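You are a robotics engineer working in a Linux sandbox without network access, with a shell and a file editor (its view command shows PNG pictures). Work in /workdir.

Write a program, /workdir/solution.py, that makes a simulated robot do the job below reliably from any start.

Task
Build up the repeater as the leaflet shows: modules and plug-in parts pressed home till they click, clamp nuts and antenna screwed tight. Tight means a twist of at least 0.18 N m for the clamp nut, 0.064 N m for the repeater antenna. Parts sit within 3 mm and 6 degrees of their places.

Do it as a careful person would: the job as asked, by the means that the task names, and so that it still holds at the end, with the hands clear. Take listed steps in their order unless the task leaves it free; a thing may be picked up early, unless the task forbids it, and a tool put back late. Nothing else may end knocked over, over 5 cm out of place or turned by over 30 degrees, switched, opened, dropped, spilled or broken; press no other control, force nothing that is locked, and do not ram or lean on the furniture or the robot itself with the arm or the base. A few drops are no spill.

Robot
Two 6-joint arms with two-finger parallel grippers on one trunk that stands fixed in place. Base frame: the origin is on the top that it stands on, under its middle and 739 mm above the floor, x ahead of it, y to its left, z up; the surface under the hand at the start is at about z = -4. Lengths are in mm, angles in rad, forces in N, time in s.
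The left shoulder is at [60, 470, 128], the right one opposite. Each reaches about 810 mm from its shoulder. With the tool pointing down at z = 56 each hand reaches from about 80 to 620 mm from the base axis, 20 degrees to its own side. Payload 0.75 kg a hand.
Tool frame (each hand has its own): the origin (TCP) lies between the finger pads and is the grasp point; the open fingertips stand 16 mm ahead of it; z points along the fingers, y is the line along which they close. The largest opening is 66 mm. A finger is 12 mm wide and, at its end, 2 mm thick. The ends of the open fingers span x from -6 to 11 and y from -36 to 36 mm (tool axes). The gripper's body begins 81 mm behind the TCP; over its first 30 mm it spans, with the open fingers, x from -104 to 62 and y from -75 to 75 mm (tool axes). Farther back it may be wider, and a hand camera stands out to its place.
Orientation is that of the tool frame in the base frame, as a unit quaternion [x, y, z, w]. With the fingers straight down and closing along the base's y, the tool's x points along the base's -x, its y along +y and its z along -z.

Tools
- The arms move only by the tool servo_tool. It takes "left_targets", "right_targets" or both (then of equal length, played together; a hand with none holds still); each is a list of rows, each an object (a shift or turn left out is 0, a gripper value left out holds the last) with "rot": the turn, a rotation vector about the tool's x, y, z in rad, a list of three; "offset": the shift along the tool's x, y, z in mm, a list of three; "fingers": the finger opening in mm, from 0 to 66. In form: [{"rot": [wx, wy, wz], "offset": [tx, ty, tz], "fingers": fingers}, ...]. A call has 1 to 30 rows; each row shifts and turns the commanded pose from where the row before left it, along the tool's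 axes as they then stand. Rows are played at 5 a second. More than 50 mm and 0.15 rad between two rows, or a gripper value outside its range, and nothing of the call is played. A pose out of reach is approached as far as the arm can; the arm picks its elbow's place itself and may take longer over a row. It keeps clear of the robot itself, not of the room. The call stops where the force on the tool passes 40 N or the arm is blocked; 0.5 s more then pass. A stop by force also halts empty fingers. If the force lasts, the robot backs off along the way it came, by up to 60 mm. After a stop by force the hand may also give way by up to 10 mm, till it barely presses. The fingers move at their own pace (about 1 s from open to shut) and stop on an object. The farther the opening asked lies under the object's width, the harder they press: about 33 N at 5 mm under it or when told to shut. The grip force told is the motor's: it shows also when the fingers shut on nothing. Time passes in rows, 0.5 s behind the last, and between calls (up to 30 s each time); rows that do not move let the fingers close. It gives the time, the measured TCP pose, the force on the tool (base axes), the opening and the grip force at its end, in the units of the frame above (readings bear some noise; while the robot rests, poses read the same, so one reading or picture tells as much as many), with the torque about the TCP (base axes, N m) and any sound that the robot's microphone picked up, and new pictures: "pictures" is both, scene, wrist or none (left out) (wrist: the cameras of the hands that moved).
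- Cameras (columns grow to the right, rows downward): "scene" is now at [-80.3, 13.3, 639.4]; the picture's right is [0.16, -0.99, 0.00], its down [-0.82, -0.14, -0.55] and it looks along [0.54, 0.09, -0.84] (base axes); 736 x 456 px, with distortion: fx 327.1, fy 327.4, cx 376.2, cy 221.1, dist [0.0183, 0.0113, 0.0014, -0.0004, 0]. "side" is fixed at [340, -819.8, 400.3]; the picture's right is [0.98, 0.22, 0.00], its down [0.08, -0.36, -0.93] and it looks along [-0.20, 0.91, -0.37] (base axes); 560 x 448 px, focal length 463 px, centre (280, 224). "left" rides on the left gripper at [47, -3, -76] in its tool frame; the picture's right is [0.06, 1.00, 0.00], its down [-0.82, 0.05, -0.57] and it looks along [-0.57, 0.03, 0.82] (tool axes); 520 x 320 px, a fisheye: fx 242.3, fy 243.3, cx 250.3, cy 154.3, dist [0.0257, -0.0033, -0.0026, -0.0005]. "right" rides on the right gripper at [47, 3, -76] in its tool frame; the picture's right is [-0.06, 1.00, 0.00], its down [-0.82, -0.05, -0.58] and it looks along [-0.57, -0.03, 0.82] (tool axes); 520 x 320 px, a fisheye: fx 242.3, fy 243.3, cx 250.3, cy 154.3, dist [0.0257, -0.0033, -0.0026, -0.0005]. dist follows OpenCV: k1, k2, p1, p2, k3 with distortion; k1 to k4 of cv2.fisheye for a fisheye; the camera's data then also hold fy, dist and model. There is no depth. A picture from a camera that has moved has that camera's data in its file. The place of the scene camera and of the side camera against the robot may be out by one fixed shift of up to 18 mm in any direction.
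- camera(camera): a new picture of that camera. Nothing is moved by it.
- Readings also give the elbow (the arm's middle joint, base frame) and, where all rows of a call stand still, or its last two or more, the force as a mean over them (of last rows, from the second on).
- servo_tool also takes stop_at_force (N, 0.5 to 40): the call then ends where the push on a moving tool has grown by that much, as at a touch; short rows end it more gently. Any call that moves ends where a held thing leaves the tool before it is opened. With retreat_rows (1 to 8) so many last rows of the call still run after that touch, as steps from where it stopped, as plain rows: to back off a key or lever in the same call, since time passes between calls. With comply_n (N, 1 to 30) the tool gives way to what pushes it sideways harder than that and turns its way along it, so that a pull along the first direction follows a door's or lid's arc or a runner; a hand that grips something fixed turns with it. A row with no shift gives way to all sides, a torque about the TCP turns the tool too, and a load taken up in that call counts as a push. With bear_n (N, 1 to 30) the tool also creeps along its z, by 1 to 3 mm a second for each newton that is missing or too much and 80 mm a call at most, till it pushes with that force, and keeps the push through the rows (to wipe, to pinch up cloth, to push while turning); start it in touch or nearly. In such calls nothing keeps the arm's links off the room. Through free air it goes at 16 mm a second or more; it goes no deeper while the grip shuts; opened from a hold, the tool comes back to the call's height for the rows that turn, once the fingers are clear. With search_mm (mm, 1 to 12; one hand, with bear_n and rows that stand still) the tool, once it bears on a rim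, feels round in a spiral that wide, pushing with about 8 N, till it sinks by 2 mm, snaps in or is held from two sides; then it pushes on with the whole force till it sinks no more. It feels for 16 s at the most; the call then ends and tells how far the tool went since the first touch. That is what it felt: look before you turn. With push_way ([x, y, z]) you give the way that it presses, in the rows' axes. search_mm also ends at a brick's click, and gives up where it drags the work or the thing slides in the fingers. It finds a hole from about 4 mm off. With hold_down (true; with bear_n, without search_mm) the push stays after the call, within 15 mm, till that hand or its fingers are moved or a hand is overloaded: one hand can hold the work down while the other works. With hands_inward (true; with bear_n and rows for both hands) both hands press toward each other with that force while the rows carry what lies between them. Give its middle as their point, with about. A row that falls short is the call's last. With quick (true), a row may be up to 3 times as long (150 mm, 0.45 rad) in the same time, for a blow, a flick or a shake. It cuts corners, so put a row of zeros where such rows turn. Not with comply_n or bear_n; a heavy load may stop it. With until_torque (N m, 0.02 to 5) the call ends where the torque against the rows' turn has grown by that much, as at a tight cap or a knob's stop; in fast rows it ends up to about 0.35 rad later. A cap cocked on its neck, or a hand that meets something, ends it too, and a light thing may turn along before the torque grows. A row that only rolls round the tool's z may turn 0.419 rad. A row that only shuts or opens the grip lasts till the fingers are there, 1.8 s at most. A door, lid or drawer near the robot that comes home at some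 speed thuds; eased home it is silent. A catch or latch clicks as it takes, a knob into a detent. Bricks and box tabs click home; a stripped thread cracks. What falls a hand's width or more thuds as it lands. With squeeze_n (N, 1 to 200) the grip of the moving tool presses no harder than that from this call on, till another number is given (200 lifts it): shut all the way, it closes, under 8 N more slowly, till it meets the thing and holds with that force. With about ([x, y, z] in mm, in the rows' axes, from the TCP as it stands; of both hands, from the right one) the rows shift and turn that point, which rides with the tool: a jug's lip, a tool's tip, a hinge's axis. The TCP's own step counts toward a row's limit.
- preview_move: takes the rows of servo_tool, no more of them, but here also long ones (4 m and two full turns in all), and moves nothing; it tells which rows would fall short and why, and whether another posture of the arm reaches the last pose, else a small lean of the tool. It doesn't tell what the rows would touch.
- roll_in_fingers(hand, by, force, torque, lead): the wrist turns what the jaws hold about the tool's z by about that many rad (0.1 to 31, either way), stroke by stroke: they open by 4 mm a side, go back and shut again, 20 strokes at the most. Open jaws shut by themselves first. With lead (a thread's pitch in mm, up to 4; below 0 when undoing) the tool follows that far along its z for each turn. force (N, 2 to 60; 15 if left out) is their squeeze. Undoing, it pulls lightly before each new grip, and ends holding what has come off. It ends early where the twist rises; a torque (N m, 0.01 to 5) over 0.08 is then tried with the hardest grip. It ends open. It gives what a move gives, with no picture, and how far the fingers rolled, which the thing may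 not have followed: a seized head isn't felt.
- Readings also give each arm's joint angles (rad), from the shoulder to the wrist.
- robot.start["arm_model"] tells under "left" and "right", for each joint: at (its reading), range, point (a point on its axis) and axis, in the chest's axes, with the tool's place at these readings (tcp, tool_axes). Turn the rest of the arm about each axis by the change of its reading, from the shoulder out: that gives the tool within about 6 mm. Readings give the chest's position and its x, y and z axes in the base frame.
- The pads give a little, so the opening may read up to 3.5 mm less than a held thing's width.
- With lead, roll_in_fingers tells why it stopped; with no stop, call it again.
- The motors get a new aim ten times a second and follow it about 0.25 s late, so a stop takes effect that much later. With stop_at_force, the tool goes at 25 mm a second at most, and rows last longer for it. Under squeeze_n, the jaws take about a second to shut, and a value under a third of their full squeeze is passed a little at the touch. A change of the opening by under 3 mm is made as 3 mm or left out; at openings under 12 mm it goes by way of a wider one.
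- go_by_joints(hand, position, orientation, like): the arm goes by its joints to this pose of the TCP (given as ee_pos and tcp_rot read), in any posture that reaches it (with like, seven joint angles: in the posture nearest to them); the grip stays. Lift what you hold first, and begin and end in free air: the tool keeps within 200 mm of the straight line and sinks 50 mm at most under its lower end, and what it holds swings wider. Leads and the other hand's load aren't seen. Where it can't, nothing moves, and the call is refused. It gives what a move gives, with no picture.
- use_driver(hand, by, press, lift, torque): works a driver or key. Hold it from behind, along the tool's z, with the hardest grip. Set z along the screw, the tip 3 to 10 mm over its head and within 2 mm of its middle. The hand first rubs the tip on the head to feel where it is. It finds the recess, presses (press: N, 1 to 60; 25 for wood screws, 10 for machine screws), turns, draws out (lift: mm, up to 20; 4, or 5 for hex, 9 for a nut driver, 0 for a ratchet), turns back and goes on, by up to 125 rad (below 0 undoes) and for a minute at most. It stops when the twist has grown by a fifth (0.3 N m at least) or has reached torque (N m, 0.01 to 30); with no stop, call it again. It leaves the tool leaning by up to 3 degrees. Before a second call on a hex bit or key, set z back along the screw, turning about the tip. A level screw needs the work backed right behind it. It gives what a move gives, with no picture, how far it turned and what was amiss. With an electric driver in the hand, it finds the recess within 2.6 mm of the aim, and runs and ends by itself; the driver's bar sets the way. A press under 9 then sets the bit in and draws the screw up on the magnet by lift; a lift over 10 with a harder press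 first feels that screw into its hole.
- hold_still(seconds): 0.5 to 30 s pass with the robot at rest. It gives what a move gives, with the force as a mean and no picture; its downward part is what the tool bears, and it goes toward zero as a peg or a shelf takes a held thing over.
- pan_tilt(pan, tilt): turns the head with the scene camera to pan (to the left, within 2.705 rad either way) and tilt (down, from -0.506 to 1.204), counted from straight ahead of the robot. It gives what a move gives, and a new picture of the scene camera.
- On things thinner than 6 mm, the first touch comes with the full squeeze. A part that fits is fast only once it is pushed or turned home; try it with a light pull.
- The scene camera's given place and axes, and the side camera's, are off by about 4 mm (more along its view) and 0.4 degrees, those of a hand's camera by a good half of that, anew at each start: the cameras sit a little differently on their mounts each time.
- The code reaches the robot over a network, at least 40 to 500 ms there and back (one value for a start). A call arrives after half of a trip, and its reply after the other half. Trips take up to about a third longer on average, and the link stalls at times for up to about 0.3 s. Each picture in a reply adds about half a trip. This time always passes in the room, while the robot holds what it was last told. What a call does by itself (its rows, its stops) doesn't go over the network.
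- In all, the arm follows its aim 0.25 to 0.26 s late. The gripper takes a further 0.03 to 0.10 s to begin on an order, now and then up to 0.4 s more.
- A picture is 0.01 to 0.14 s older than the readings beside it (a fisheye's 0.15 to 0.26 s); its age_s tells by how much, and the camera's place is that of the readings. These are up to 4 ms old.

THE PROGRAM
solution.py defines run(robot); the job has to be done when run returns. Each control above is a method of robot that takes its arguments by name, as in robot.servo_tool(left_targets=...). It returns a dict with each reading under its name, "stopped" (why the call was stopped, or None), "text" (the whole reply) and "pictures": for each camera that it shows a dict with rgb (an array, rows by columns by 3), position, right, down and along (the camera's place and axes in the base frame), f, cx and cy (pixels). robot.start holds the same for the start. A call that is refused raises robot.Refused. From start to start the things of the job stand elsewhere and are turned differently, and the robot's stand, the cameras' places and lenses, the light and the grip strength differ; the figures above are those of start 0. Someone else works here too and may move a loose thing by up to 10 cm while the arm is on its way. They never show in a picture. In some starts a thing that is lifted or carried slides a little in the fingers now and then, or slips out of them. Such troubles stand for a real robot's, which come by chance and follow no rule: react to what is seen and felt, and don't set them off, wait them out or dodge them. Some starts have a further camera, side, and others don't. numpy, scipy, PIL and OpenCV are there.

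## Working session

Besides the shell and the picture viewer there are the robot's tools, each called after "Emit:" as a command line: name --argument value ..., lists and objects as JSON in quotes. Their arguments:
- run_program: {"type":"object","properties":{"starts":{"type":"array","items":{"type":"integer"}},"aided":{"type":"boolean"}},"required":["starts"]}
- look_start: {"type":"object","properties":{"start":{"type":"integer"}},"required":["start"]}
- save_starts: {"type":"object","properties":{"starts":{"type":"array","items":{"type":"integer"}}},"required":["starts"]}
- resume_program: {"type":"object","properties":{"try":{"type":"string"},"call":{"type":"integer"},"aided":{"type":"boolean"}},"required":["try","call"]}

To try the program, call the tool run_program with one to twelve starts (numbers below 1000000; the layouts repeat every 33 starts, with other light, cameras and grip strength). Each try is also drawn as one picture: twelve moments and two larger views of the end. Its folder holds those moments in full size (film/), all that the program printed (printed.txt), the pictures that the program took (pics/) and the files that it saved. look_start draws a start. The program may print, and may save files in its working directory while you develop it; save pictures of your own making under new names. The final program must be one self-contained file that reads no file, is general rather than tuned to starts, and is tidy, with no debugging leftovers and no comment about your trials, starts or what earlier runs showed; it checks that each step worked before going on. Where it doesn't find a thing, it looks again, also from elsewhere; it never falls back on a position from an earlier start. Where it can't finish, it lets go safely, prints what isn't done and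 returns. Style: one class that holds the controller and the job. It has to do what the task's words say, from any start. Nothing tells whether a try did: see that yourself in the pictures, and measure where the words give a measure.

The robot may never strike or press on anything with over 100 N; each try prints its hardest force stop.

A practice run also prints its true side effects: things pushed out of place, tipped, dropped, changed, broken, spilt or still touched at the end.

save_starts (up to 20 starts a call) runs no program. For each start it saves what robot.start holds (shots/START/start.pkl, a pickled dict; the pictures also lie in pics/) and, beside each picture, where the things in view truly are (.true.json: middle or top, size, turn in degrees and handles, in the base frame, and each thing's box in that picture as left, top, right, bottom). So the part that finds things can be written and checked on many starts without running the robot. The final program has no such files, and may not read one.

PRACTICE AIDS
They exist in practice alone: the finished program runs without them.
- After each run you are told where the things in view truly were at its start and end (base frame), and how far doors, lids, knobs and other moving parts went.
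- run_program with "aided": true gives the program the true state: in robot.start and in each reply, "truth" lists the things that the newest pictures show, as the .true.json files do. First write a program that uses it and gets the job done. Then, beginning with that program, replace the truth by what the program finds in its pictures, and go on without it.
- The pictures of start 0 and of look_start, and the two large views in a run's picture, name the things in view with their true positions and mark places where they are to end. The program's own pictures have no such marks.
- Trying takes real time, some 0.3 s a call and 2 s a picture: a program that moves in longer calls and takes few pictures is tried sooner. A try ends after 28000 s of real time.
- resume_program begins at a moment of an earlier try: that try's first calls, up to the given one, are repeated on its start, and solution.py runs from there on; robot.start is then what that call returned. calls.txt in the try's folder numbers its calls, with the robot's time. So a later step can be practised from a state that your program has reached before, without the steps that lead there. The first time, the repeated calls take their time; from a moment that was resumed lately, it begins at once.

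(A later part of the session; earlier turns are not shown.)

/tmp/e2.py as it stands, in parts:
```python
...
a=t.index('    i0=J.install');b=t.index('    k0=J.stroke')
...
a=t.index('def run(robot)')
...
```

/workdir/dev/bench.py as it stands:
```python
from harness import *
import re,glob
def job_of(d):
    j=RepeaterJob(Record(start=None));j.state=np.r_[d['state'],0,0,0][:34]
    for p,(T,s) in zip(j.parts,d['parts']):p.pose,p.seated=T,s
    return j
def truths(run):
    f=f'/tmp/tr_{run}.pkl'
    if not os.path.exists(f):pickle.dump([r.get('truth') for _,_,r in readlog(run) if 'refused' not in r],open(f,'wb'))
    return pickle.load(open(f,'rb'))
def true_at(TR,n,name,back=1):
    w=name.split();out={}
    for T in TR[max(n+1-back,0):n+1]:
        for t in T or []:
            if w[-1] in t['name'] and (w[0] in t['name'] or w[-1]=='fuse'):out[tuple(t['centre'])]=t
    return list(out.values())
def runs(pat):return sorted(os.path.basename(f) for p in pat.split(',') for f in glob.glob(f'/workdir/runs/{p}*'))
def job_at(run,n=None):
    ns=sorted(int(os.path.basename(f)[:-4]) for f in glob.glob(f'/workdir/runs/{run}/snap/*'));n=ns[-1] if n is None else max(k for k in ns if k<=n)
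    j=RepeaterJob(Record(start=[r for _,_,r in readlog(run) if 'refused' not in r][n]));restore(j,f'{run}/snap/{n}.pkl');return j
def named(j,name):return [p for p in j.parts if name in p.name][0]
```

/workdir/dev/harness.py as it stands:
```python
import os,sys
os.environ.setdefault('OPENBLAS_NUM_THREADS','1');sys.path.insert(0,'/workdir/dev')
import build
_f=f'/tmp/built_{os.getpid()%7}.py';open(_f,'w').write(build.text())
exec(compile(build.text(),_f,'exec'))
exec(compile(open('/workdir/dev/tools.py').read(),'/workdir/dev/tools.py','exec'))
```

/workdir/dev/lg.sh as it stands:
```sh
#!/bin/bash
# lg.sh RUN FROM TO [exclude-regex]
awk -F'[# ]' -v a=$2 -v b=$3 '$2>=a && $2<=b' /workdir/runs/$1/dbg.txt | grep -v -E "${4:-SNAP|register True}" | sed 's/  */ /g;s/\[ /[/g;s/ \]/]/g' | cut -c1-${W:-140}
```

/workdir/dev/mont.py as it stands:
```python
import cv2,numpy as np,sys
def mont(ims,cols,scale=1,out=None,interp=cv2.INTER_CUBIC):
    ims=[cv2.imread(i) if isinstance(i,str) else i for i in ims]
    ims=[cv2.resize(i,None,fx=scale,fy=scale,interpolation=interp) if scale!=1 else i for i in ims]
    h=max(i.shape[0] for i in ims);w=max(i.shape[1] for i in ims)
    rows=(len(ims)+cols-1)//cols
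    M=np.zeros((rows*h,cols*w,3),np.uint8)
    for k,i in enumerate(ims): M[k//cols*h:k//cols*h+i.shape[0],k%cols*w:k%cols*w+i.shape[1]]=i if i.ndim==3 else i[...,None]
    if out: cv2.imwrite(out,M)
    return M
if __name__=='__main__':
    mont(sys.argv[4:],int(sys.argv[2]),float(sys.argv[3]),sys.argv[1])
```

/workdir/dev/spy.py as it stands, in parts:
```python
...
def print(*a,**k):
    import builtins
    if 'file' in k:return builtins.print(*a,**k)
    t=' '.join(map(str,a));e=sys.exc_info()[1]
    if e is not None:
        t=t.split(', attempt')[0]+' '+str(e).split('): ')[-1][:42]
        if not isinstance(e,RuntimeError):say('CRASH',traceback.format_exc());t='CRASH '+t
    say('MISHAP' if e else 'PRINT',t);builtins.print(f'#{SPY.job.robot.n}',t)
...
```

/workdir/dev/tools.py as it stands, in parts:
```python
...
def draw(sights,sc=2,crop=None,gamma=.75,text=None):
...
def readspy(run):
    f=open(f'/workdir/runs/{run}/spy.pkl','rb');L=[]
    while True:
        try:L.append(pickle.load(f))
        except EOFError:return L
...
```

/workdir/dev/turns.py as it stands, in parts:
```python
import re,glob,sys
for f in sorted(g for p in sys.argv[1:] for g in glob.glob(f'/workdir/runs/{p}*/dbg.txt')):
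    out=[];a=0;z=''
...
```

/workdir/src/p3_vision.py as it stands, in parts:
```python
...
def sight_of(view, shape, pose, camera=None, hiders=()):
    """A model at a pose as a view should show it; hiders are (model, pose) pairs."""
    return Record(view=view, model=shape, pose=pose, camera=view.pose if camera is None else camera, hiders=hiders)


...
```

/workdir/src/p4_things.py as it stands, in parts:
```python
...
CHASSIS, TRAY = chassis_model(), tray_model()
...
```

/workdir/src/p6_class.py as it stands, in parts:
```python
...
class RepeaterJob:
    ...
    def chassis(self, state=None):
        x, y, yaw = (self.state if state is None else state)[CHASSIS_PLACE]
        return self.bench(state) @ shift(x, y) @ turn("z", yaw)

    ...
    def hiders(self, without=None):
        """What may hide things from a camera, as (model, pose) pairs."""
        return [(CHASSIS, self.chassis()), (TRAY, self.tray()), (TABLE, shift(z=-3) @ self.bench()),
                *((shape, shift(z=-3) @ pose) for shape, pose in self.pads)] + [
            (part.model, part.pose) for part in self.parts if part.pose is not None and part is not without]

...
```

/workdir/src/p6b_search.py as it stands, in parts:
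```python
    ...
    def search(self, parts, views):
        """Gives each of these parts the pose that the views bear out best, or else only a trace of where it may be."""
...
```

View /workdir/v/a.png

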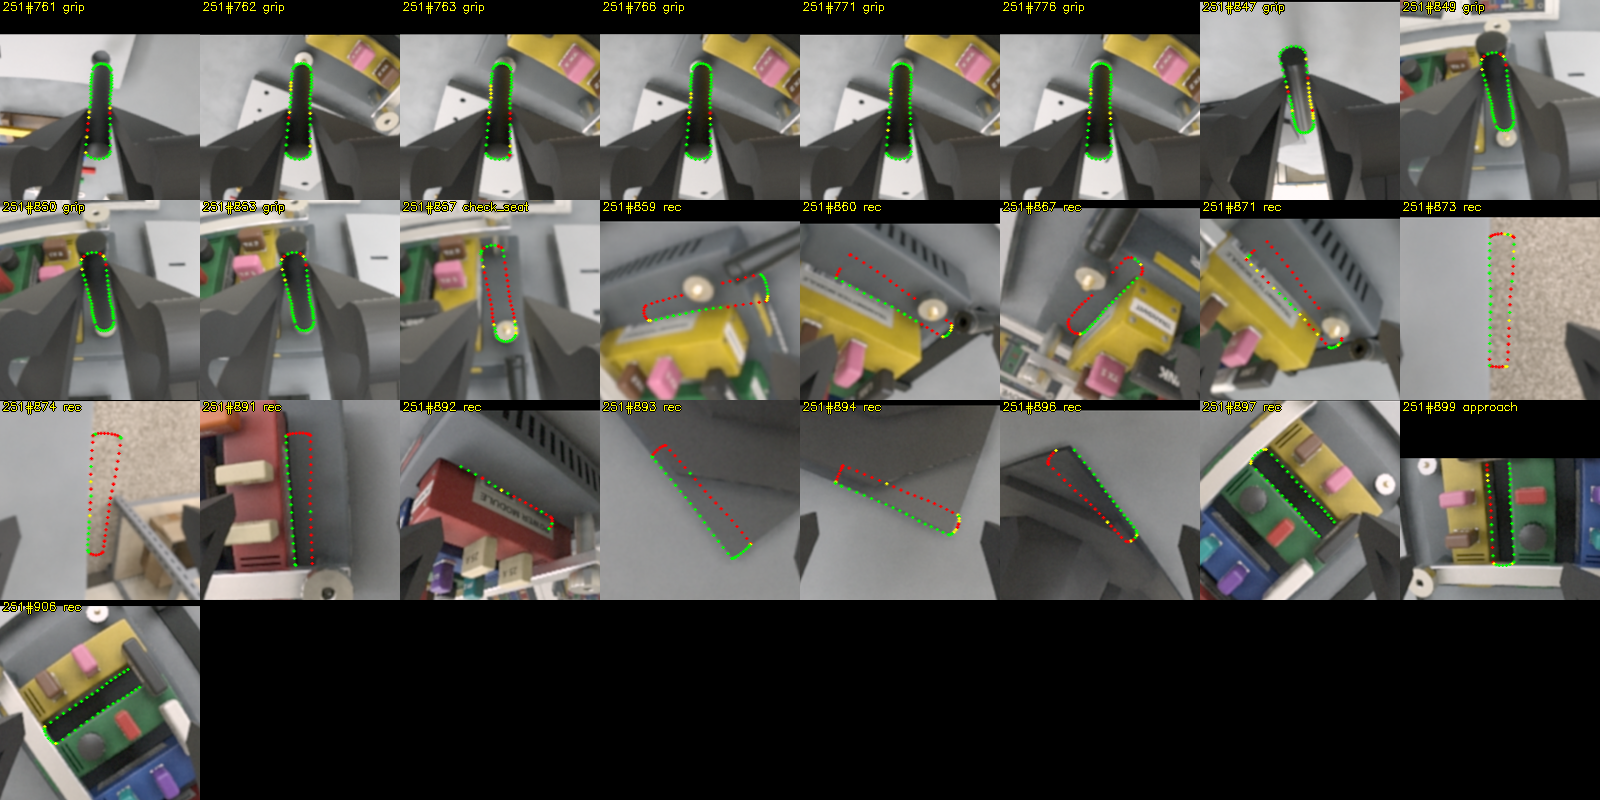

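View /workdir/runs/029_start251/film.png

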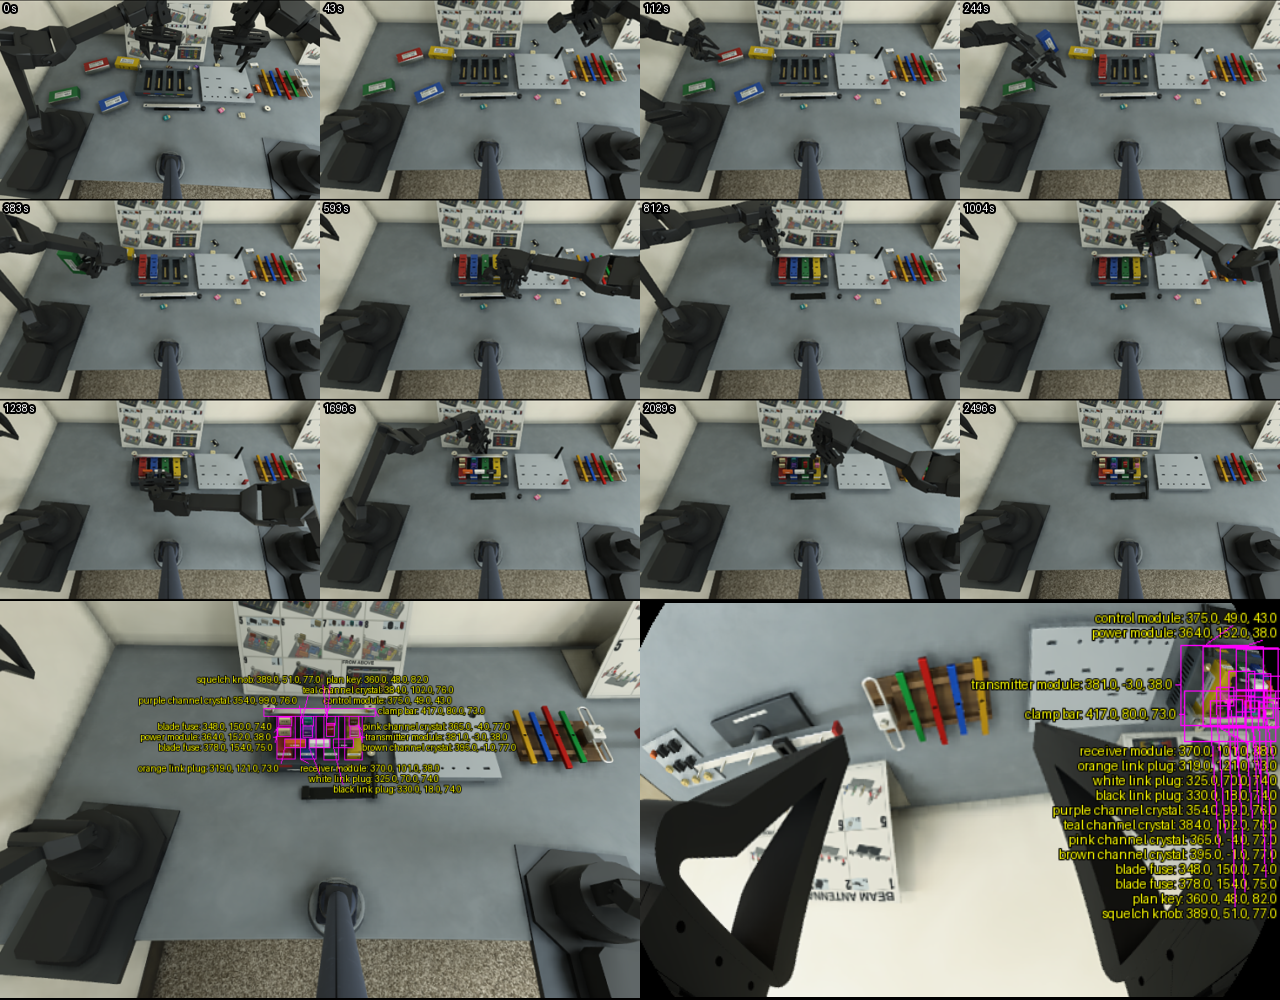

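```bash
cd /workdir; cat > dev/lands.py <<'EOF'
# lands.py KIND RUNPAT : landings per part
import sys,glob,re
for f in sorted(g for p in sys.argv[2].split(',') for g in glob.glob(f'/workdir/runs/{p}*/dbg.txt')):
    cur=None;out=[]
    for l in open(f):
        l=re.sub(r' +',' ',l).replace('[ ','[').replace(' ]',']')
        if 'BEGIN' in l:
            cur=sys.argv[1] in l
        if not cur:continue
        if 'PLAN' in l and 'seat' in l: out.append('\n  '+f.split('/')[3][-7:]+' '+l.split()[0]+' '+' '.join(l.split()[-6:-5]+l.split()[-2:-1]))
        m=re.search(r'miss \[(\S+ \S+ \S+) .*?\] \[\S+ \S+ (\S+)\] (\w+) .*lag \[\S+ \S+ (\S+)\]',l)
        if m: out.append(f' ({m[1]} l{m[4]}{"!" if m[3]=="IN" else ""})')
        m=re.search(r'check_seat (\S+)/\S+ \[\S+ \S+ (\S+)',l)
        if m: out.append(f' S{m[2]}')
        if 'SLID' in l: out.append(' slid')
        if 'MISHAP' in l: out.append(' MISHAP')
    print(''.join(out),end='')
print()
EOF
python dev/lands.py antenna 022,028,029 | cut -c1-260
```

```text
  tart199 #976 right -15>-15 (3.2 -1.1 3.4 l1.4) (-3.4 1.8 9.5 l5.5) (-0.3 1.6 8.6 l4.8) slid (6.2 -3.4 4.3 l1.5) slid (3.8 -3. 7.3 l2.1) slid (-1.3 1.3 2.4 l-1.6) (-7.5 5.4 9.3 l1.9) (6.8 -4.7 6.6 l4.1) slid (-1.4 0.4 6.4 l1.6) slid (8.4 -5.3 7.9 l1.7) slid (
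  tart199 #1048 left -30>60 (-0.6 -0.1 2.9 l1.1!) S1.4 S-0.3
  tart201 #747 right -15>-15 (0.2 0.6 4.5 l3.!) S4.5 S2.3
  tart202 #668 right -10>-15 slid (-6.4 -2.4 3.1 l3.) (6.7 4.4 8.2 l5.3) (-2.5 -0.5 3.9 l-1.) (-6.3 -3.5 8.1 l3.4) (-3.3 -0.9 4.4 l-0.4) (12.3 5.8 3.7 l-1.5) (1.2 1.2 7.2 l2.8) (-10.6 -4. 7.2 l2.7) (-3.4 -2.9 7.8 l2.3) (12. 5.6 2.2 l-3.4) (-8.7 -4.4 7.8 l3.3) 
  tart202 #759 left -30>60 (0.1 0.6 2.1 l0.4!) S0.9 S1.9
  tart204 #714 right -14>-15 slid (0.3 -0.1 4. l2.6!) S4.3 S2.5
  tart207 #706 right -15>-15 (0.3 0.6 4.1 l2.6!) S4.2 S2.2
  tart208 #750 right -15>-15 slid (0.1 0. 3.8 l1.5!) S3.4 S2.1
  tart209 #655 right -15>-15 (0.2 0.5 4. l2.7!) S3.4 S0.7
  tart210 #804 right -8>-15 slid (0.5 -0.6 3. l1.6!) S2.6 S1.8 MISHAP MISHAP MISHAP MISHAP MISHAP MISHAP MISHAP MISHAP
  tart231 #713 right -15>-15 (0.5 1.5 2.3 l1.2) (-0.4 -0.5 6.4 l4.9) (0.2 -1.6 6.6 l1.8) (0.5 1.5 1.9 l-1.6) (1.2 0.8 5.3 l0.6!) S3.2 MISHAP S2.9
  tart233 #807 right -15>-15 slid (0.2 -0.3 4.2 l3.2!) S4.2 S3.9
  tart235 #850 right -15>-15 (0.8 0.6 2.7 l2.1!) S3.1 S2.9
  tart244 #747 right -15>-15 slid (0.1 -0.2 4.6 l4.1!) S5.2 S2.9
  tart245 #757 right -15>-15 (0.5 0.3 3.8 l2.3!) S4.3 S3.1
  tart246 #657 right -15>-15 (0.2 -0.3 3.9 l2.8!) S3.7 S3.6
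  tart247 #865 right -15>-15 (0.2 -0.7 3.6 l2.1!) S3.6 S2.6 MISHAP MISHAP MISHAP MISHAP MISHAP MISHAP MISHAP MISHAP
  tart249 #889 right -15>-15 (0.4 -0.1 3.8 l2.7!) S4.9 S3.9
  tart250 #943 right -15>-15 slid slid (-0.2 1.2 3.1 l1.9!) S1.7 S0.2
  tart251 #755 right -15>-15 (-1.1 0.6 6.3 l4.7) (1. -0.4 7.9 l3.2) (-1. -0.3 8.6 l4.5) (0.4 0.4 9.4 l4.3) (2. 0.5 8.6 l4.6) (-1. -0.4 7.6 l3.1) (-3.4 -2.5 10.3 l6.) (0.5 3.6 10.5 l5.7) (-0.7 -2.2 10.1 l5.8) (4.1 3. 7.2 l2.6) (-3. -0.9 7.9 l3.8) (0.4 2. 6.7 l2
  tart251 #841 right -30>60 slid (0.7 -1.4 0.9 l-0.3!) S4.7 MISHAP
  tart251 #897 left 14>-45 MISHAP
  tart251 #906 left 14>-45 MISHAP
  tart251 #914 left 14>-45 MISHAP
  tart251 #922 left 14>-45 MISHAP
  tart251 #932 left 14>-45 MISHAP
  tart251 #940 left 14>-45 MISHAP
  tart252 #783 right -15>-15 (-0.1 -0.2 4.1 l2.3!) S4.9 S3.5
  tart253 #894 right -15>-15 (0.8 2.5 6.6 l4.7) (0.7 -0.5 4.2 l-0.3!) S2.2 S1.9
  tart254 #683 right -15>-15 (0.2 -1. 3.4 l2.5!) S3.5 S2.8
  tart281 #710 right -15>-15 (0.3 0. 4.1 l3.!) S5.2 S2.9
  tart289 #679 right -15>-15 (0.1 -0.8 3.3 l2.1!) S2.6 S2.8
```

```bash
cd /workdir/dev; cat t44.py; python t44.py 029_start251 761 797 | cut -c1-190
```

```text
from bench import *
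run=sys.argv[1];L=[x for x in readlog(run) if 'refused' not in x[2]];a,b=map(int,sys.argv[2:4]);j=job_at(run,a)
for n in range(a,b+1):
    j.reading=r=L[n][2];h='left' if 'left_targets' in L[n][1] or L[n][1].get('hand')=='left' else 'right';T=j.tool(h);rows=L[n][1].get(h+'_targets',[])
    print(n,h,len(rows),'cmd',(T[:3,:3]@sum((np.array(x.get('offset',[0,0,0])) for x in rows),np.zeros(3))).round(1),'at',T[:3,3].round(1),j.joints(h).round(3)[:3],r[h+'_contact_force'],j.opening(h))
761 right 8 cmd [ 1.4  3.6 57. ] at [ 506.  -301.6  113.6] [0.47 0.46 1.32] [2.0, 0.3, -6.3] 12.2
762 right 17 cmd [-214.7  224.6   29.8] at [335.6 -43.  158.7] [1.08 0.66 0.82] [-9.8, -15.6, -5.0] 12.2
763 right 6 cmd [  1.5  -4.  -18.8] at [337.  -48.  127.9] [1.08 0.65 0.95] [5.6, 10.1, -1.5] 12.2
764 right 4 cmd [  1.1   2.4 -10. ] at [338.  -45.  132.9] [1.08 0.66 0.92] [0.7, 2.2, 3.3] 12.2
765 right 3 cmd [-0.   0.1 -3. ] at [338.  -44.1 130.9] [1.08 0.66 0.92] [2.0, 2.5, 3.1] 12.2
766 right 5 cmd [-0.1  0.1 -3.4] at [338.  -44.4 126.8] [1.08 0.66 0.94] [2.9, 6.7, 6.8] 12.2
767 right 2 cmd [ 0.9  1.3 14.8] at [340.4 -44.1 134.6] [1.07 0.66 0.91] [-6.4, -9.6, -4.8] 12.2
768 right 6 cmd [ 3.7  0.2 10.6] at [342.5 -43.9 149.5] [1.07 0.66 0.85] [-8.0, -14.6, -4.0] 12.2
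769 right 7 cmd [-5.5 -4.  -1.4] at [339.3 -46.6 136.6] [1.07 0.65 0.93] [9.0, 16.9, 2.1] 12.2
770 right 3 cmd [ 0.3  0.1 -7.8] at [338.7 -47.4 131.4] [1.07 0.64 0.95] [8.2, 14.7, 2.1] 12.2
771 right 6 cmd [ 0.3  0.  -9.7] at [337.8 -47.3 128.1] [1.07 0.64 0.96] [3.4, 4.1, 2.5] 12.2
772 right 2 cmd [0.8 0.4 9.5] at [337.4 -47.8 129.9] [1.07 0.64 0.96] [-3.7, -4.4, -4.8] 12.2
773 right 4 cmd [-0.3 -0.3 19.2] at [338.2 -47.  143.9] [1.07 0.64 0.91] [0.1, 1.3, -4.3] 12.2
774 right 4 cmd [ -1.6   1.6 -26.1] at [338.2 -44.8 134.9] [1.07 0.66 0.92] [-3.9, -6.9, -1.2] 12.2
775 right 3 cmd [-0.   0.1 -3. ] at [338.  -45.7 131.2] [1.07 0.65 0.93] [3.8, 6.4, 3.3] 12.2
776 right 5 cmd [-0.1  0.1 -3.4] at [337.5 -44.7 129.3] [1.08 0.66 0.94] [3.3, 4.1, 3.2] 12.2
777 right 2 cmd [ 1.8  0.9 14.6] at [337.8 -44.2 134. ] [1.08 0.66 0.92] [-3.6, -8.3, -4.2] 12.2
778 right 5 cmd [1.  1.  7.4] at [338.5 -43.  147.6] [1.08 0.66 0.86] [-8.1, -14.5, -4.5] 12.2
779 right 6 cmd [-1.4 -4.7 -0.2] at [337.9 -46.7 138.2] [1.08 0.64 0.94] [9.3, 18.3, 2.7] 12.2
780 right 3 cmd [ 0.2  0.1 -8. ] at [338.5 -46.7 132.4] [1.08 0.64 0.95] [5.2, 9.6, 0.5] 12.2
781 right 5 cmd [ 0.2  0.1 -9.9] at [338.  -46.9 129.5] [1.08 0.64 0.97] [3.4, 6.4, 3.0] 12.2
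782 right 2 cmd [ 0.4  1.  10.9] at [338.2 -46.5 134.4] [1.08 0.64 0.95] [-4.2, -7.2, -4.4] 12.2
783 right 5 cmd [ 0.   0.6 21.6] at [338.5 -46.8 149.1] [1.07 0.63 0.91] [0.1, -1.8, -5.4] 12.2
784 right 7 cmd [  0.6  -3.7 -15.2] at [339.7 -48.2 139.8] [1.07 0.63 0.94] [7.9, 15.0, 2.7] 12.2
785 right 3 cmd [ 0.3  0.1 -8.8] at [339.  -47.8 133.7] [1.07 0.63 0.96] [6.2, 11.8, 2.3] 12.2
786 right 6 cmd [  0.3   0.  -10.6] at [338.7 -48.6 129.3] [1.07 0.63 0.98] [1.8, 3.9, 4.2] 12.2
787 right 2 cmd [-0.6  1.2 12.9] at [338.1 -49.7 129.6] [1.07 0.63 0.98] [-2.2, -3.8, -5.4] 12.2
788 right 3 cmd [-0.1 -0.5  5.3] at [338.  -48.6 144.1] [1.07 0.63 0.93] [-6.6, -11.5, -4.1] 12.2
789 right 5 cmd [ -3.5   4.  -13. ] at [336.6 -45.  135.9] [1.08 0.65 0.93] [-2.0, -4.0, 0.7] 12.2
790 right 3 cmd [ 0.   0.1 -3. ] at [336.9 -44.7 132.4] [1.08 0.65 0.95] [2.5, 3.2, 3.3] 12.2
791 right 5 cmd [-0.1  0.1 -3.4] at [336.9 -44.8 128.3] [1.08 0.65 0.96] [2.2, 3.8, 4.1] 12.2
792 right 2 cmd [ 2.   0.1 13.1] at [336.3 -45.3 130. ] [1.08 0.65 0.95] [-3.3, -5.4, -4.7] 12.2
793 right 4 cmd [-1.5  0.4 19.3] at [337.4 -45.2 143.8] [1.08 0.65 0.91] [2.1, 3.9, -4.3] 12.2
794 right 4 cmd [ -2.7   0.4 -11.2] at [334.4 -42.9 136.5] [1.08 0.64 0.93] [9.9, 18.0, 1.9] 12.2
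795 right 3 cmd [ 0.3  0.1 -8. ] at [333.7 -43.2 132.6] [1.09 0.64 0.96] [6.4, 11.6, 2.2] 12.2
796 right 5 cmd [ 0.3  0.  -9.9] at [334.2 -42.8 131.3] [1.09 0.64 0.96] [-0.8, -3.8, 0.6] 12.2
797 right 2 cmd [ 0.6  0.9 12.9] at [334.2 -42.8 135.7] [1.09 0.64 0.94] [-3.6, -6.7, -5.5] 12.2
```

```bash
cd /workdir; python dev/lands.py nut 028,029 | sed 's/tart//' | cut -c1-230
```

```text
  231 #191 left 0>0 slid slid (0. -0.2 6.1 l1.7!) S6. S0.9
  231 #285 right -7>-7 slid slid slid (-0.1 -0.2 6.4 l2.5!) S6.8 S3.3
  233 #214 right 38>38 slid (-0.5 0.1 5.8 l1.4!) S6. S2.3
  233 #302 right 0>0 slid slid slid (-0.4 -0. 5.9 l1.6!) S7.8 S2. slid
  235 #224 left -22>-22 (0.2 -0. 6.4 l2.3!) S7.6 S1.9
  235 #315 right -15>-15 slid slid (0.4 -0.5 6.9 l2.4!) S7.2 MISHAP S3.2
  244 #265 right 45>45 (0.4 0.4 7.2 l4.!) S6.4 S0.8
  244 #357 right -0>0 slid (-0.7 1.8 7.7 l4.1) (-0.5 -0.5 6. l0.!) S10.2 S1.3
  245 #188 left -7>-7 (0.2 0.2 6.2 l2.4!) S7.2 S2.2
  245 #276 right -7>-7 MISHAP
  245 #282 right -30>-30 (1.1 1.9 8.5 l4.2) (-1.9 -2. 8.8 l2.1) (-0.2 -1.7 7.2 l0.3) (-1.3 0.9 9.4 l2.9) (0.6 0.9 9.5 l2.) (-0.1 0.6 9.5 l2.2) MISHAP
  245 #333 right -7>-7 slid slid (0.4 1.2 8.7 l3.4) (-0.3 -0.2 6.3 l-0.7!) S7.1 S2.5
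  246 #189 right 45>45 (0.7 0.7 5.1 l0.9!) S4.9 S1.1
  246 #279 right -0>0 slid slid slid (-0.5 -0.1 5.9 l2.2!) S7.4 S1.3
  247 #373 left -23>-22 MISHAP slid
  247 #394 left -0>0 slid (0.2 -0.5 5.5 l1.5!) S7.7 S0.9
  247 #479 right 0>0 slid (0.3 0.2 5.9 l1.4!) S8.2 S2.3 slid
  248 #219 left -22>-22 (0.1 0.4 6.8 l2.7!) S7.8 S0.8
  248 #308 right 0>0 slid slid slid (-0.2 -0.4 6.4 l2.!) S7.8 S2.2
  256 #211 left -15>-15 (-0.4 0.7 7.5 l3.7!) S8.5 S0.5
  256 #304 right 0>0 (0.2 -0.4 6.6 l2.5!) S7.7 S1.7
  249 #424 left -15>-15 slid slid (0. -0.2 5.9 l2.1!) S6.5 S1.2
  249 #510 right -7>-7 slid slid (-0.3 0. 6.2 l2.3!) S6.9 S1.2
  250 #186 left 0>0 (0.7 0.2 5.3 l1.2!) S7. S0.2
  250 #272 left -15>-15 slid slid (-0.4 0.3 6.1 l1.9!) S7. S3.6 slid
  251 #235 left -22>-22 (0.6 0.2 6. l2.4!) S7.3 S0.9
  251 #326 right -15>-15 slid slid (0.1 -0.8 6.8 l2.7!) S7.6 S2.9
  252 #265 right 37>38 (0.5 -0.7 3.5 l-1.1!) S4.9 S1.
  252 #356 right -23>-22 (-0.8 -0.9 7.2 l3.8!) S6.6 S2.
  253 #395 right 45>45 (-0.3 -0.1 7.2 l2.7!) S6.8 S1.6
  253 #489 right 8>7 slid slid slid (-0.3 0.4 4.9 l0.6!) S9.7 S1.9
  254 #192 left -7>-7 (0. -0.2 6.4 l2.4!) S6.9 S1.
  254 #279 right -7>-7 slid (-0.2 -1.1 7. l2.3!) S6.8 S2.2 slid
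  255 #227 left -22>-22 (0. 0. 5.8 l1.9!) S6.6 S-0.1 MISHAP
  255 #364 left -0>0 MISHAP
  255 #404 left -30>60 MISHAP
  255 #418 left -22>-22 MISHAP
  255 #427 left 1>0 MISHAP
  255 #436 left -22>-22 MISHAP
  255 #445 left -8>0 MISHAP
  255 #454 left 45>45 MISHAP slid
  281 #210 left -22>-22 (0.6 0.3 6.1 l1.8!) S6.4 S0.6
  281 #299 right -0>0 slid slid (-0.2 -0.2 6.1 l2.!) S7.7 S1.4
  289 #176 left -15>-15 (1.4 -2.4 8.6 l2.6) (0.1 -0.1 6.7 l0.2!) S7.7 S0.8
  289 #270 right -7>-7 slid slid (0.1 -0.4 6.5 l2.4!) S7.5 S1.9
```

```bash
cd /workdir; python dev/lands.py module 029 | sed 's/tart//' | awk 'length>100' | cut -c1-520;  python dev/lands.py key 029 | sed 's/tart//' | cut -c1-520
```

```text
  249 #36 left 50>-40 slid (0.7 1.6 23.2 l3.6) (0.3 2.3 23.4 l3.9) (0.6 -0.8 23.5 l4.1) (-0.7 0.7 24.2 l4.9) (1.2 -4. 22.3 l3.) (-2.3 -2.2 24.4 l5.3) (0.6 -0.6 23. l3.4) (1. -3.3 22.6 l3.2) (-0.3 0.4 23.6 l4.2) (-1.9 2.8 24.6 l5.3) (3.2 -6.3 20.8 l1.5) slid (-0.6 3.1 24. l4.1) slid (0. -3. 23.2 l4.1) (2.4 1.1 22.1 l2.4) MISHAP
  249 #126 left 1>0 slid (1. -0.8 26. l6.1) slid (0.5 6.7 23.2 l3.1) (0.8 4. 27.6 l8.1) slid (0.1 0. 24.2 l5.) slid (0.4 8.9 23.4 l3.5) (0.2 1.5 23.8 l4.1) (-0.1 1. 20.4 l1.3!) S12.7 slid
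  249 #191 left 50>-40 slid (0.4 -0.7 25. l5.7) (1. 2.3 25.3 l6.) (-1.8 1.1 22.9 l3.7) (1. -0.2 25.5 l6.3) (-1.2 1.7 23.4 l4.) (3.5 -3.3 27.1 l8.) (-0.8 1.6 23.8 l4.7) slid (-0.3 -1.2 27.3 l7.4) (-0.6 -3.2 26.6 l7.4) (3.7 1.4 27.6 l8.1) (-3. 1.7 24.7 l5.) slid (4.3 2.2 27.3 l8.7) (0. -3.4 27.1 l7.4) (2.4 4.1 27.8 l8.3) MISHAP
  249 #316 left 50>-40 slid slid (0.6 0.7 26.7 l7.6) (0. -0.6 23.9 l3.9) (0. 0.7 25.9 l6.3) slid (0.2 0.8 23.1 l4.3) (-0.2 -0.7 20.8 l1.5!) S12.2 slid
  252 #197 right 50>-40 (-0.5 1.4 24.1 l4.8) (-0.6 0.6 24.2 l4.8) (0.2 -0.5 23.7 l4.5) slid (-1. -0.8 25.1 l5.6) (0.7 0.5 21.4 l1.7!) S10.9
  253 #152 left -50>40 (-0.5 1.5 24.4 l4.9) (0. 1.4 27.9 l8.4) (-0.9 -0.2 27.8 l8.1) (0. -1.3 26.7 l7.8) (-0.3 0.4 26.8 l7.7) (0. -3. 29.1 l9.4) (2.1 0.7 29.1 l9.7) (-0.5 4.6 27.3 l8.3) (1.8 -1.3 29.7 l9.9) (0.2 2.8 28.3 l9.2) (-1.5 -1.5 27.1 l7.5) (-2.5 4. 28.3 l9.4) (0.6 2.2 30.2 l10.7) (-2.1 3.6 29.4 l10.1) MISHAP
  253 #242 left -40>-40 (-0.2 0.5 22.6 l3.6) (-0.3 1.3 24.8 l5.2) (-1. -0.3 25.8 l6.4) (-0.4 -0. 25.9 l6.4) (0.4 -1.8 26.1 l6.8) (1.2 1.2 26.9 l7.4) (0.2 3.5 26.6 l7.2) (-1.5 -1.5 27.5 l8.3) (0.6 0.5 26. l6.6) (-1.5 1.9 27. l7.4) (-1.8 -2.3 26.5 l7.1) (-0.8 -0.2 25.1 l5.9) (-2.2 -2.4 27.2 l7.8) (-1.4 3.1 26.1 l6.9) MISHAP
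  255 #70 left 50>-40 slid slid (1.6 -0.8 23.1 l3.1) slid (1.1 -0.2 23.8 l4.) slid (0.8 12.2 22.5 l4.) (-0.1 0.1 20.9 l1.3!) S11.

  249 #861 right -30>-30 (-1.2 -0.2 5.5 l3.1!) (-1.1 -0.1 5.5 l0.1!) (-0.5 -0.2 4.6 l2.8!) S0.6
  250 #654 right 45>45 (-0.8 2. 7.7 l4.9) (-1. -0.9 7.9 l5.5) (0.9 1. 7.8 l5.6) (2.1 1. 7.8 l5.5) (-1.8 -0. 7.9 l5.6) slid (0.2 0.8 9. l5.8) slid (2.1 -1.2 9.2 l5.6) (-0.4 0.5 9.3 l5.8) (-3.6 1.8 7.3 l5.7) (5.9 2.6 9.8 l3.7) (-0.5 1.1 9.7 l5.9) (-3.3 1.5 9.2 l5.6) (2.4 1.7 9.9 l5.1) (0. 0.3 9.9 l5.7) MISHAP
  250 #741 right -30>60 slid (0.1 0.7 8.7 l6.) (-1.8 -0.8 8.3 l5.8) (0.9 1.6 8.8 l5.4) (0.7 -0.7 8.8 l5.9) (-2.5 -0.7 8.8 l5.4) (2.1 1.8 8.7 l5.6) slid (-2.5 -0.4 7. l5.6) (2.7 0.5 7.3 l4.) (0.7 -0.1 9.1 l4.4) (-2.3 0.1 8.4 l5.3) (-0.6 -0.2 8.6 l4.8) (2.1 -0.2 8.6 l5.2) (-2.8 2.6 8.9 l5.) (0.1 -2.2 8.6 l5.3) MISHAP MISHAP
  250 #920 left -38>52 slid (0.4 0.7 5. l1.9!) S1.9
  251 #730 right -30>-30 slid (1.7 4.7 6.8 l0.3) slid (0. 2.8 3.4 l0.9!) S0.4
  252 #761 right 0>0 (-0.6 1.1 5.7 l3.5!) S1.3
  253 #859 right 0>0 (0.4 1.2 7.4 l4.6) (-0.8 -0.5 4.9 l3.8!) (-0.6 -0.3 4.6 l-0.!) (-0.1 -0.4 3.8 l1.5!) S0.6
  254 #663 right -30>-30 (-0.5 -0.2 5.3 l3.5!) S-0.4
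  281 #688 right -22>-23 (-0.3 0.9 5.2 l3.6!) S-0.1
  289 #653 right -30>-30 (-1.4 2.8 7.8 l5.7) (-0.3 -0.4 5.7 l3.8!) S1.7
```

```bash
cd /workdir/dev; python t44.py 029_start253 158 180 | cut -c1-130; W=150 ./lg.sh 029_start253 157 180 'register True|SNAP| grip '; python t44.py 029_start249 42 58 | cut -c1-130; W=150 ./lg.sh 029_start249 40 64 'register True|SNAP| grip '
```

```text
158 left 12 cmd [-0.7  2.9 82.4] at [401.1 250.3 131.8] [-0.86 -0.05  2.21] [1.4, -0.7, -9.8] 31.8
159 left 21 cmd [ -67.  -140.6  -89.9] at [431.9  64.9 154.2] [-1.07  0.44  1.42] [-5.5, 12.1, -4.4] 31.8
160 left 20 cmd [-123.7  -50.1  -73. ] at [364.5 -70.3 120.9] [-1.26  0.87  0.71] [-6.6, 20.2, -6.1] 31.8
161 left 7 cmd [  3.2   2.5 -40.3] at [363.6 -67.3  75.1] [-1.26  0.87  0.86] [-1.0, 5.7, -2.1] 31.8
162 left 4 cmd [ 0.4 -0.4  2.8] at [362.7 -66.7  76.9] [-1.26  0.87  0.85] [0.2, -3.7, -2.8] 31.8
163 left 6 cmd [ 1.2  0.  -6.1] at [365.9 -67.1  76.1] [-1.25  0.88  0.86] [1.4, -5.2, -0.9] 31.8
164 left 6 cmd [-0.1 -0.1 -3.8] at [365.5 -67.6  74.9] [-1.26  0.87  0.86] [2.6, -10.4, 1.5] 31.8
165 left 2 cmd [-0.1 -1.1 17.8] at [365.9 -66.6  78.7] [-1.26  0.87  0.85] [-2.9, 6.0, -6.9] 31.8
166 left 4 cmd [-0.   0.6 23.7] at [366.6 -66.4  96.1] [-1.25  0.86  0.82] [0.4, -0.7, -6.4] 31.8
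167 left 4 cmd [ -4.7  -1.5 -30.9] at [365.4 -67.6  87.7] [-1.25  0.86  0.84] [1.6, -4.2, 0.9] 31.8
168 left 6 cmd [ 1.2  0.  -6.8] at [365.7 -67.4  80.1] [-1.25  0.87  0.85] [0.0, 1.9, 1.4] 31.8
169 left 5 cmd [-0.1 -0.1 -3.7] at [365.9 -67.9  78.4] [-1.25  0.87  0.85] [1.3, -1.9, 0.6] 31.8
170 left 2 cmd [ 3.8  0.6 21.3] at [365.4 -66.5  77.8] [-1.25  0.87  0.86] [0.2, 0.4, -6.9] 31.8
171 left 3 cmd [-0.7  0.7 19.3] at [365.1 -66.   92.3] [-1.25  0.86  0.83] [1.8, -3.4, -8.0] 31.8
172 left 4 cmd [ -4.1  -1.  -29.9] at [364.7 -66.5  87.2] [-1.26  0.86  0.85] [0.0, -0.5, -0.8] 31.8
173 left 6 cmd [ 0.2 -0.3 -7. ] at [364.9 -67.9  82.5] [-1.26  0.86  0.85] [0.5, -2.0, 1.3] 31.8
174 left 5 cmd [-0.1 -0.1 -3.7] at [364.6 -66.8  78. ] [-1.26  0.86  0.87] [1.3, -3.3, -0.1] 31.8
175 left 2 cmd [ 3.5  1.7 20.8] at [365.4 -66.1  79.7] [-1.26  0.87  0.86] [-1.1, 4.5, -5.7] 31.8
176 left 4 cmd [ 1.3  0.8 21.7] at [366.9 -65.7  94.8] [-1.25  0.85  0.84] [1.6, -4.8, -8.5] 31.8
177 left 5 cmd [ -5.9  -2.9 -32.1] at [363.5 -67.2  88.1] [-1.26  0.86  0.85] [1.9, -2.4, -0.3] 31.8
178 left 6 cmd [ 0.2 -0.3 -7. ] at [363.2 -67.8  80.7] [-1.26  0.87  0.86] [1.4, -4.1, 0.3] 31.8
179 left 6 cmd [-0.2 -0.1 -3.8] at [363.2 -67.8  77.3] [-1.26  0.87  0.86] [1.3, -4.7, 1.4] 31.8
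180 left 2 cmd [ 3.1  1.5 20.6] at [363.8 -66.4  77.8] [-1.26  0.87  0.87] [-1.1, 3.4, -7.6] 31.8
#157 478 fingers 0 -> 31.8 off [0.9 -1.4 -0.9] moved [0.6 -0.2 -0.3] 31.0
#164 498 miss [-0.5 1.5 24.4 0.3 0. 0.2] [2.6 -11.4 1.6] out aim [0. 0.] lag [-0.6 1.2 4.9]
#169 507 miss [0. 1.4 27.9 0. -0.4 0.4] [0.6 -2.2 1.4] out aim [0. -0.5] lag [-0.6 2.7 8.4]
#174 514 miss [-0.9 -0.2 27.8 -0.2 -0.3 0.3] [0.6 -3. 1.] out aim [0. -0.8] lag [-1.7 2.6 8.1]
#179 523 miss [0. -1.3 26.7 -0.1 -0.3 0.5] [0.7 -3.1 1.] out aim [0.2 -1.2] lag [-1.6 2.1 7.8]
42 left 17 cmd [ 66.1 -78.1 -20.6] at [318.9 369.7 112. ] [-0.51 -0.13  2.14] [-6.3, 3.6, -3.9] 31.8
43 left 16 cmd [ -90.5 -185.7   12.2] at [323.7 170.5 136.9] [-1.14  0.01  2.04] [-0.8, 0.5, -0.7] 31.8
44 left 7 cmd [  2.6   2.4 -36.9] at [328.6 173.1 100.7] [-1.13  0.07  2.1 ] [0.5, -1.1, 1.3] 31.8
45 left 4 cmd [ 0.6 -0.7 -6.5] at [329.4 173.4  95.1] [-1.13  0.08  2.11] [-0.2, -2.0, 1.4] 31.8
46 left 6 cmd [-0.   0.2 -7.1] at [329.3 173.   89.9] [-1.13  0.09  2.12] [1.3, -0.9, 3.2] 31.8
47 left 6 cmd [-0.2  0.2 -3.4] at [329.1 171.4  88.3] [-1.13  0.1   2.12] [-1.0, -1.7, 5.9] 31.8
48 left 2 cmd [ 2.2 -1.5  9.4] at [329.2 171.6  88.4] [-1.13  0.1   2.12] [0.6, 0.6, -2.9] 31.8
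49 left 3 cmd [ 1.8 -1.6 14.7] at [329.9 173.   95.6] [-1.13  0.08  2.11] [1.3, 0.0, -10.1] 31.8
50 left 2 cmd [ -2.8   0.6 -10.1] at [329.8 173.   94.6] [-1.13  0.09  2.1 ] [-3.2, 7.0, -3.5] 31.8
51 left 6 cmd [ -1.4   3.1 -10.7] at [330.1 171.8  89.2] [-1.13  0.1   2.1 ] [-1.9, -0.3, 2.9] 31.8
52 left 6 cmd [-0.2  0.2 -3.4] at [330.  171.7  88.4] [-1.13  0.1   2.11] [0.1, -4.5, 5.4] 31.8
53 left 2 cmd [ 3.3 -1.9  9.8] at [330.1 171.8  88.5] [-1.13  0.1   2.11] [0.3, -1.6, -2.2] 31.8
54 left 3 cmd [ 1.6 -2.  14.7] at [330.1 172.4  95.2] [-1.13  0.09  2.1 ] [0.1, -1.1, -9.7] 31.8
55 left 3 cmd [ -5.3  -0.2 -10.4] at [327.6 172.1  94.8] [-1.13  0.09  2.1 ] [-2.0, 6.9, -3.1] 31.8
56 left 6 cmd [ -1.3   3.2 -10.7] at [327.  172.4  89.6] [-1.13  0.1   2.11] [-1.3, 0.6, 4.9] 31.8
57 left 5 cmd [-0.1  0.2 -3.4] at [326.8 171.4  88.6] [-1.14  0.1   2.11] [-0.6, -2.6, 6.7] 31.8
58 left 2 cmd [ 1.9 -1.4  9.9] at [326.9 171.9  88.7] [-1.14  0.1   2.11] [2.1, 0.5, -4.4] 31.8
#40 144 fingers 0 -> 31.8 off [-0.3 0.5 1.1] moved [-0.2 -0.8 -0.3] 31.6
#41 147 SLID 0.79/137 [1.8 -0.6 0. -0.1 0.5 1.2]
#47 163 register False [0.51, 0.01] [72.0, 2.0] [0. 0. 0. 0. 0. 0.] [0.1 0.5 0.2 0.1 -0. 0.]
#47 163 miss [0.7 1.6 23.2 0.9 -0.5 -0.2] [-1.5 -0.3 5.9] out aim [0. 0.] lag [0.1 0.8 3.6]
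#52 170 register False [0.51, 0.0] [73.0, 1.0] [0. 0. 0. 0. 0. 0.] [0.1 0.5 0.2 0.1 -0. 0.]
#52 170 miss [0.3 2.3 23.4 0.8 -0.5 0.2] [0.1 -4.6 6.4] out aim [0. -0.5] lag [0. 2.5 3.9]
#57 177 register False [0.5, 0.33] [75.0, 2.0] [0. 0. 0. 0. 0. 0.] [0.1 0.5 0.2 0.1 -0. 0.]
#57 177 miss [0.6 -0.8 23.5 0.9 -0.5 0.1] [-1. -1.6 5.5] out aim [0. -0.5] lag [0.1 0.5 4.1]
#62 184 register False [0.51, 0.01] [75.0, 1.0] [0. 0. 0. 0. 0. 0.] [0.1 0.5 0.2 0.1 -0. 0.]
#62 184 miss [-0.7 0.7 24.2 0.2 0.1 -0.1] [-0.8 -1.5 6.8] out aim [-0.5 0.2] lag [0.1 1.2 4.9]
```

```bash
cd /workdir/dev; W=150 ./lg.sh 029_start249 0 47 'SNAP| grip |found|SEARCH' | grep register; grep -c "register False" ../runs/02[89]*/dbg.txt | tr '\n' ' '; ls ../runs/029_start249/ov | head -30 | tr '\n' ' '; sed -n '/def draw/,/^def [a-z]/p' tools.py; grep -n "register" spy.py
```

```text
#7 21 register True [0.94, 0.97] [213.0, 107.0] [-0. -0.6 -1. 0.3 0.1 -0.] [-0.1 -0.3 0.1 -0. 0. -0.]
#8 26 register True [0.8, 0.98] [9.0, 104.0] [1.3 2. -0.3 -0.2 -0.5 -1.8] [-0.1 0.2 -0. 0. -0. 0.]
#9 32 register True [0.95, 0.97] [183.0, 93.0] [-1.1 1. -0.6 0.1 0.3 -0.] [-0. 0.3 -0. -0. 0. 0.]
#10 35 register True [0.95, 0.97] [122.0, 92.0] [0.5 -0.3 -0. 0. -0. 0.2] [-0. 0.3 -0. -0. 0. 0.]
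#11 38 register True [0.48, 0.98] [1.0, 84.0] [-0.3 -0. 0.5 0. -0. -0.] [-0. 0.4 -0. 0. 0. 0.]
#12 42 register True [0.86, 0.99] [24.0, 126.0] [-0. 0.1 -0. -0. 0. 0.] [-0.2 0.3 -0.1 0.1 0. 0.]
#15 57 register True [0.92, 0.94] [271.0, 15.0] [3.3 4. -7.5 0.8 -0.2 -2.5] [-0.2 0.3 -0. 0.1 0. 0.]
#17 65 register True [0.94, 0.93] [253.0, 28.0] [-3.7 -2.3 -0.7 -1. 0.8 0.9] [0. 0.2 0. 0.1 0. 0.]
#18 69 register True [0.89, 0.95] [254.0, 94.0] [0.4 -0.6 0.1 -0.5 0. 0.1] [0. 0.1 0.1 0.1 0. 0.]
#19 72 register True [0.76, 0.95] [122.0, 21.0] [-0.3 0.7 -0.8 0.2 0.3 0.1] [-0. 0.4 0.1 0.1 -0. 0.]
#20 77 register True-few [0.92, 0.0] [19.0, 0.0] [0. 0. 0. 0. 0. 0.] [-0. 0.4 0.1 0.1 -0. 0.]
#21 80 register True-few [0.82, 0.0] [41.0, 0.0] [0. 0. 0. 0. 0. 0.] [-0. 0.4 0.1 0.1 -0. 0.]
#22 91 register True-few [0.0, 0.0] [0.0, 0.0] [0. 0. 0. 0. 0. 0.] [-0. 0.4 0.1 0.1 -0. 0.]
#23 97 register True-few [0.89, 0.0] [56.0, 0.0] [0.1 0.1 0.1 0.1 -0.1 0.] [-0. 0.3 0.1 0.1 -0. 0.]
#25 108 register True-few [0.0, 0.0] [0.0, 0.0] [0. 0. 0. 0. 0. 0.] [-0. 0.3 0.1 0.1 -0. 0.]
#43 156 register True-few [0.5, 0.55] [56.0, 8.0] [0. 0. 0. 0. 0. 0.] [-0. 0.3 0.1 0.1 -0. 0.]
#44 158 register True [0.59, 0.15] [69.0, 2.0] [-1.1 0.8 -0.7 -0.1 0.1 -0.1] [0.1 0.5 0.2 0.1 -0. 0.]
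#47 163 register False [0.51, 0.01] [72.0, 2.0] [0. 0. 0. 0. 0. 0.] [0.1 0.5 0.2 0.1 -0. 0.]
../runs/028_start231/dbg.txt:0 ../runs/028_start233/dbg.txt:0 ../runs/028_start235/dbg.txt:0 ../runs/028_start244/dbg.txt:0 ../runs/028_start245/dbg.txt:0 ../runs/028_start246/dbg.txt:1 ../runs/028_start247/dbg.txt:1 ../runs/028_start248/dbg.txt:0 ../runs/028_start256/dbg.txt:0 ../runs/029_start249/dbg.txt:13 ../runs/029_start250/dbg.txt:0 ../runs/029_start251/dbg.txt:0 ../runs/029_start252/dbg.txt:0 ../runs/029_start253/dbg.txt:0 ../runs/029_start254/dbg.txt:0 ../runs/029_start255/dbg.txt:0 ../runs/029_start281/dbg.txt:0 ../runs/029_start289/dbg.txt:0 0022_rec.jpg 0023_rec.jpg 0025_rec.jpg 0026_approach.jpg 0030_grip.jpg 0031_grip.jpg 0037_approach.jpg 0041_grip.jpg 0043_grip.jpg 0044_grip.jpg 0047_grip.jpg 0052_grip.jpg 0057_grip.jpg 0062_grip.jpg 0067_grip.jpg 0072_grip.jpg 0077_grip.jpg 0082_grip.jpg 0087_grip.jpg 0092_grip.jpg 0097_grip.jpg 0102_grip.jpg 0107_grip.jpg 0112_grip.jpg 0117_grip.jpg 0123_rec.jpg 0124_rec.jpg 0125_rec.jpg 0126_rec.jpg 0127_approach.jpg def draw(sights,sc=2,crop=None,gamma=.75,text=None):
    v=sights[0].view;im=(255*(np.clip(v.rgb[...,::-1],0,255)/255)**gamma).astype(np.uint8)
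    im=cv2.resize(im,None,fx=sc,fy=sc,interpolation=cv2.INTER_CUBIC);allp=[]
    for s in sights:
        l=outline(s)
        if not len(l.pixels):continue
        g,c=find_edges(v,l,np.full(len(l.pixels),2.5));allp.append(l.pixels)
        for p,gg,cc in zip(l.pixels,g,c):
            q=((p+.5)*sc-.5)*4
            cv2.circle(im,(int(q[0]),int(q[1])),4,(0,255,0) if cc>.5 and abs(gg)<1.2 else (0,255,255) if cc>.5 else (0,0,255),-1,cv2.LINE_AA,2)
    if crop:
        c=(allp[0].mean(0)*sc).astype(int) if allp else np.array(im.shape[1::-1])//2
        w,h=(crop,crop) if np.isscalar(crop) else crop
        x=int(np.clip(c[0]-w//2,0,max(im.shape[1]-w,0)));y=int(np.clip(c[1]-h//2,0,max(im.shape[0]-h,0)));im=im[y:y+h,x:x+w].copy()
    if text: cv2.putText(im,text,(4,14),0,.45,(0,0,0),3);cv2.putText(im,text,(4,14),0,.45,(255,255,255),1)
    return im
def truth(s):
35:    J=RepeaterJob;g0=J.register
36:    def register(s,view,*a,**k):
38:        say(' register',ok if r.sought.sum()>70 else 'True-few',r.shares.round(2).tolist(),r.sought.round().tolist(),difference(view.pose,p)*U,s.state[28:]*([1,1,57.3]*2));return ok
39:    J.register=register
```

```bash
cd /workdir/dev; cat > t64.py <<'EOF'
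# t64.py RUN n...: whole view with chassis and part drawn
from bench import *
run=sys.argv[1];ns=list(map(int,sys.argv[2:]));ims=[]
for tag,n,d in readspy(run):
    if tag!='search' and n in ns:
        ns.remove(n);j=job_of(d);p=named(j,d['name']);p.pose=d['out'];v=fat(d['view'])
        ims.append(draw([sight_of(v,p.model,d['out']),sight_of(v,CHASSIS,j.chassis(),hiders=j.hiders()[1:])]+[sight_of(v,q.model,q.pose,hiders=j.hiders(q)) for q in j.parts[:4] if q.seated],1.7,text=f'{n} {tag}'))
mont(ims,2,1,'/workdir/v/a.png')
EOF
python t64.py 029_start249 43 47 140 199
```

```text
(no output)
```

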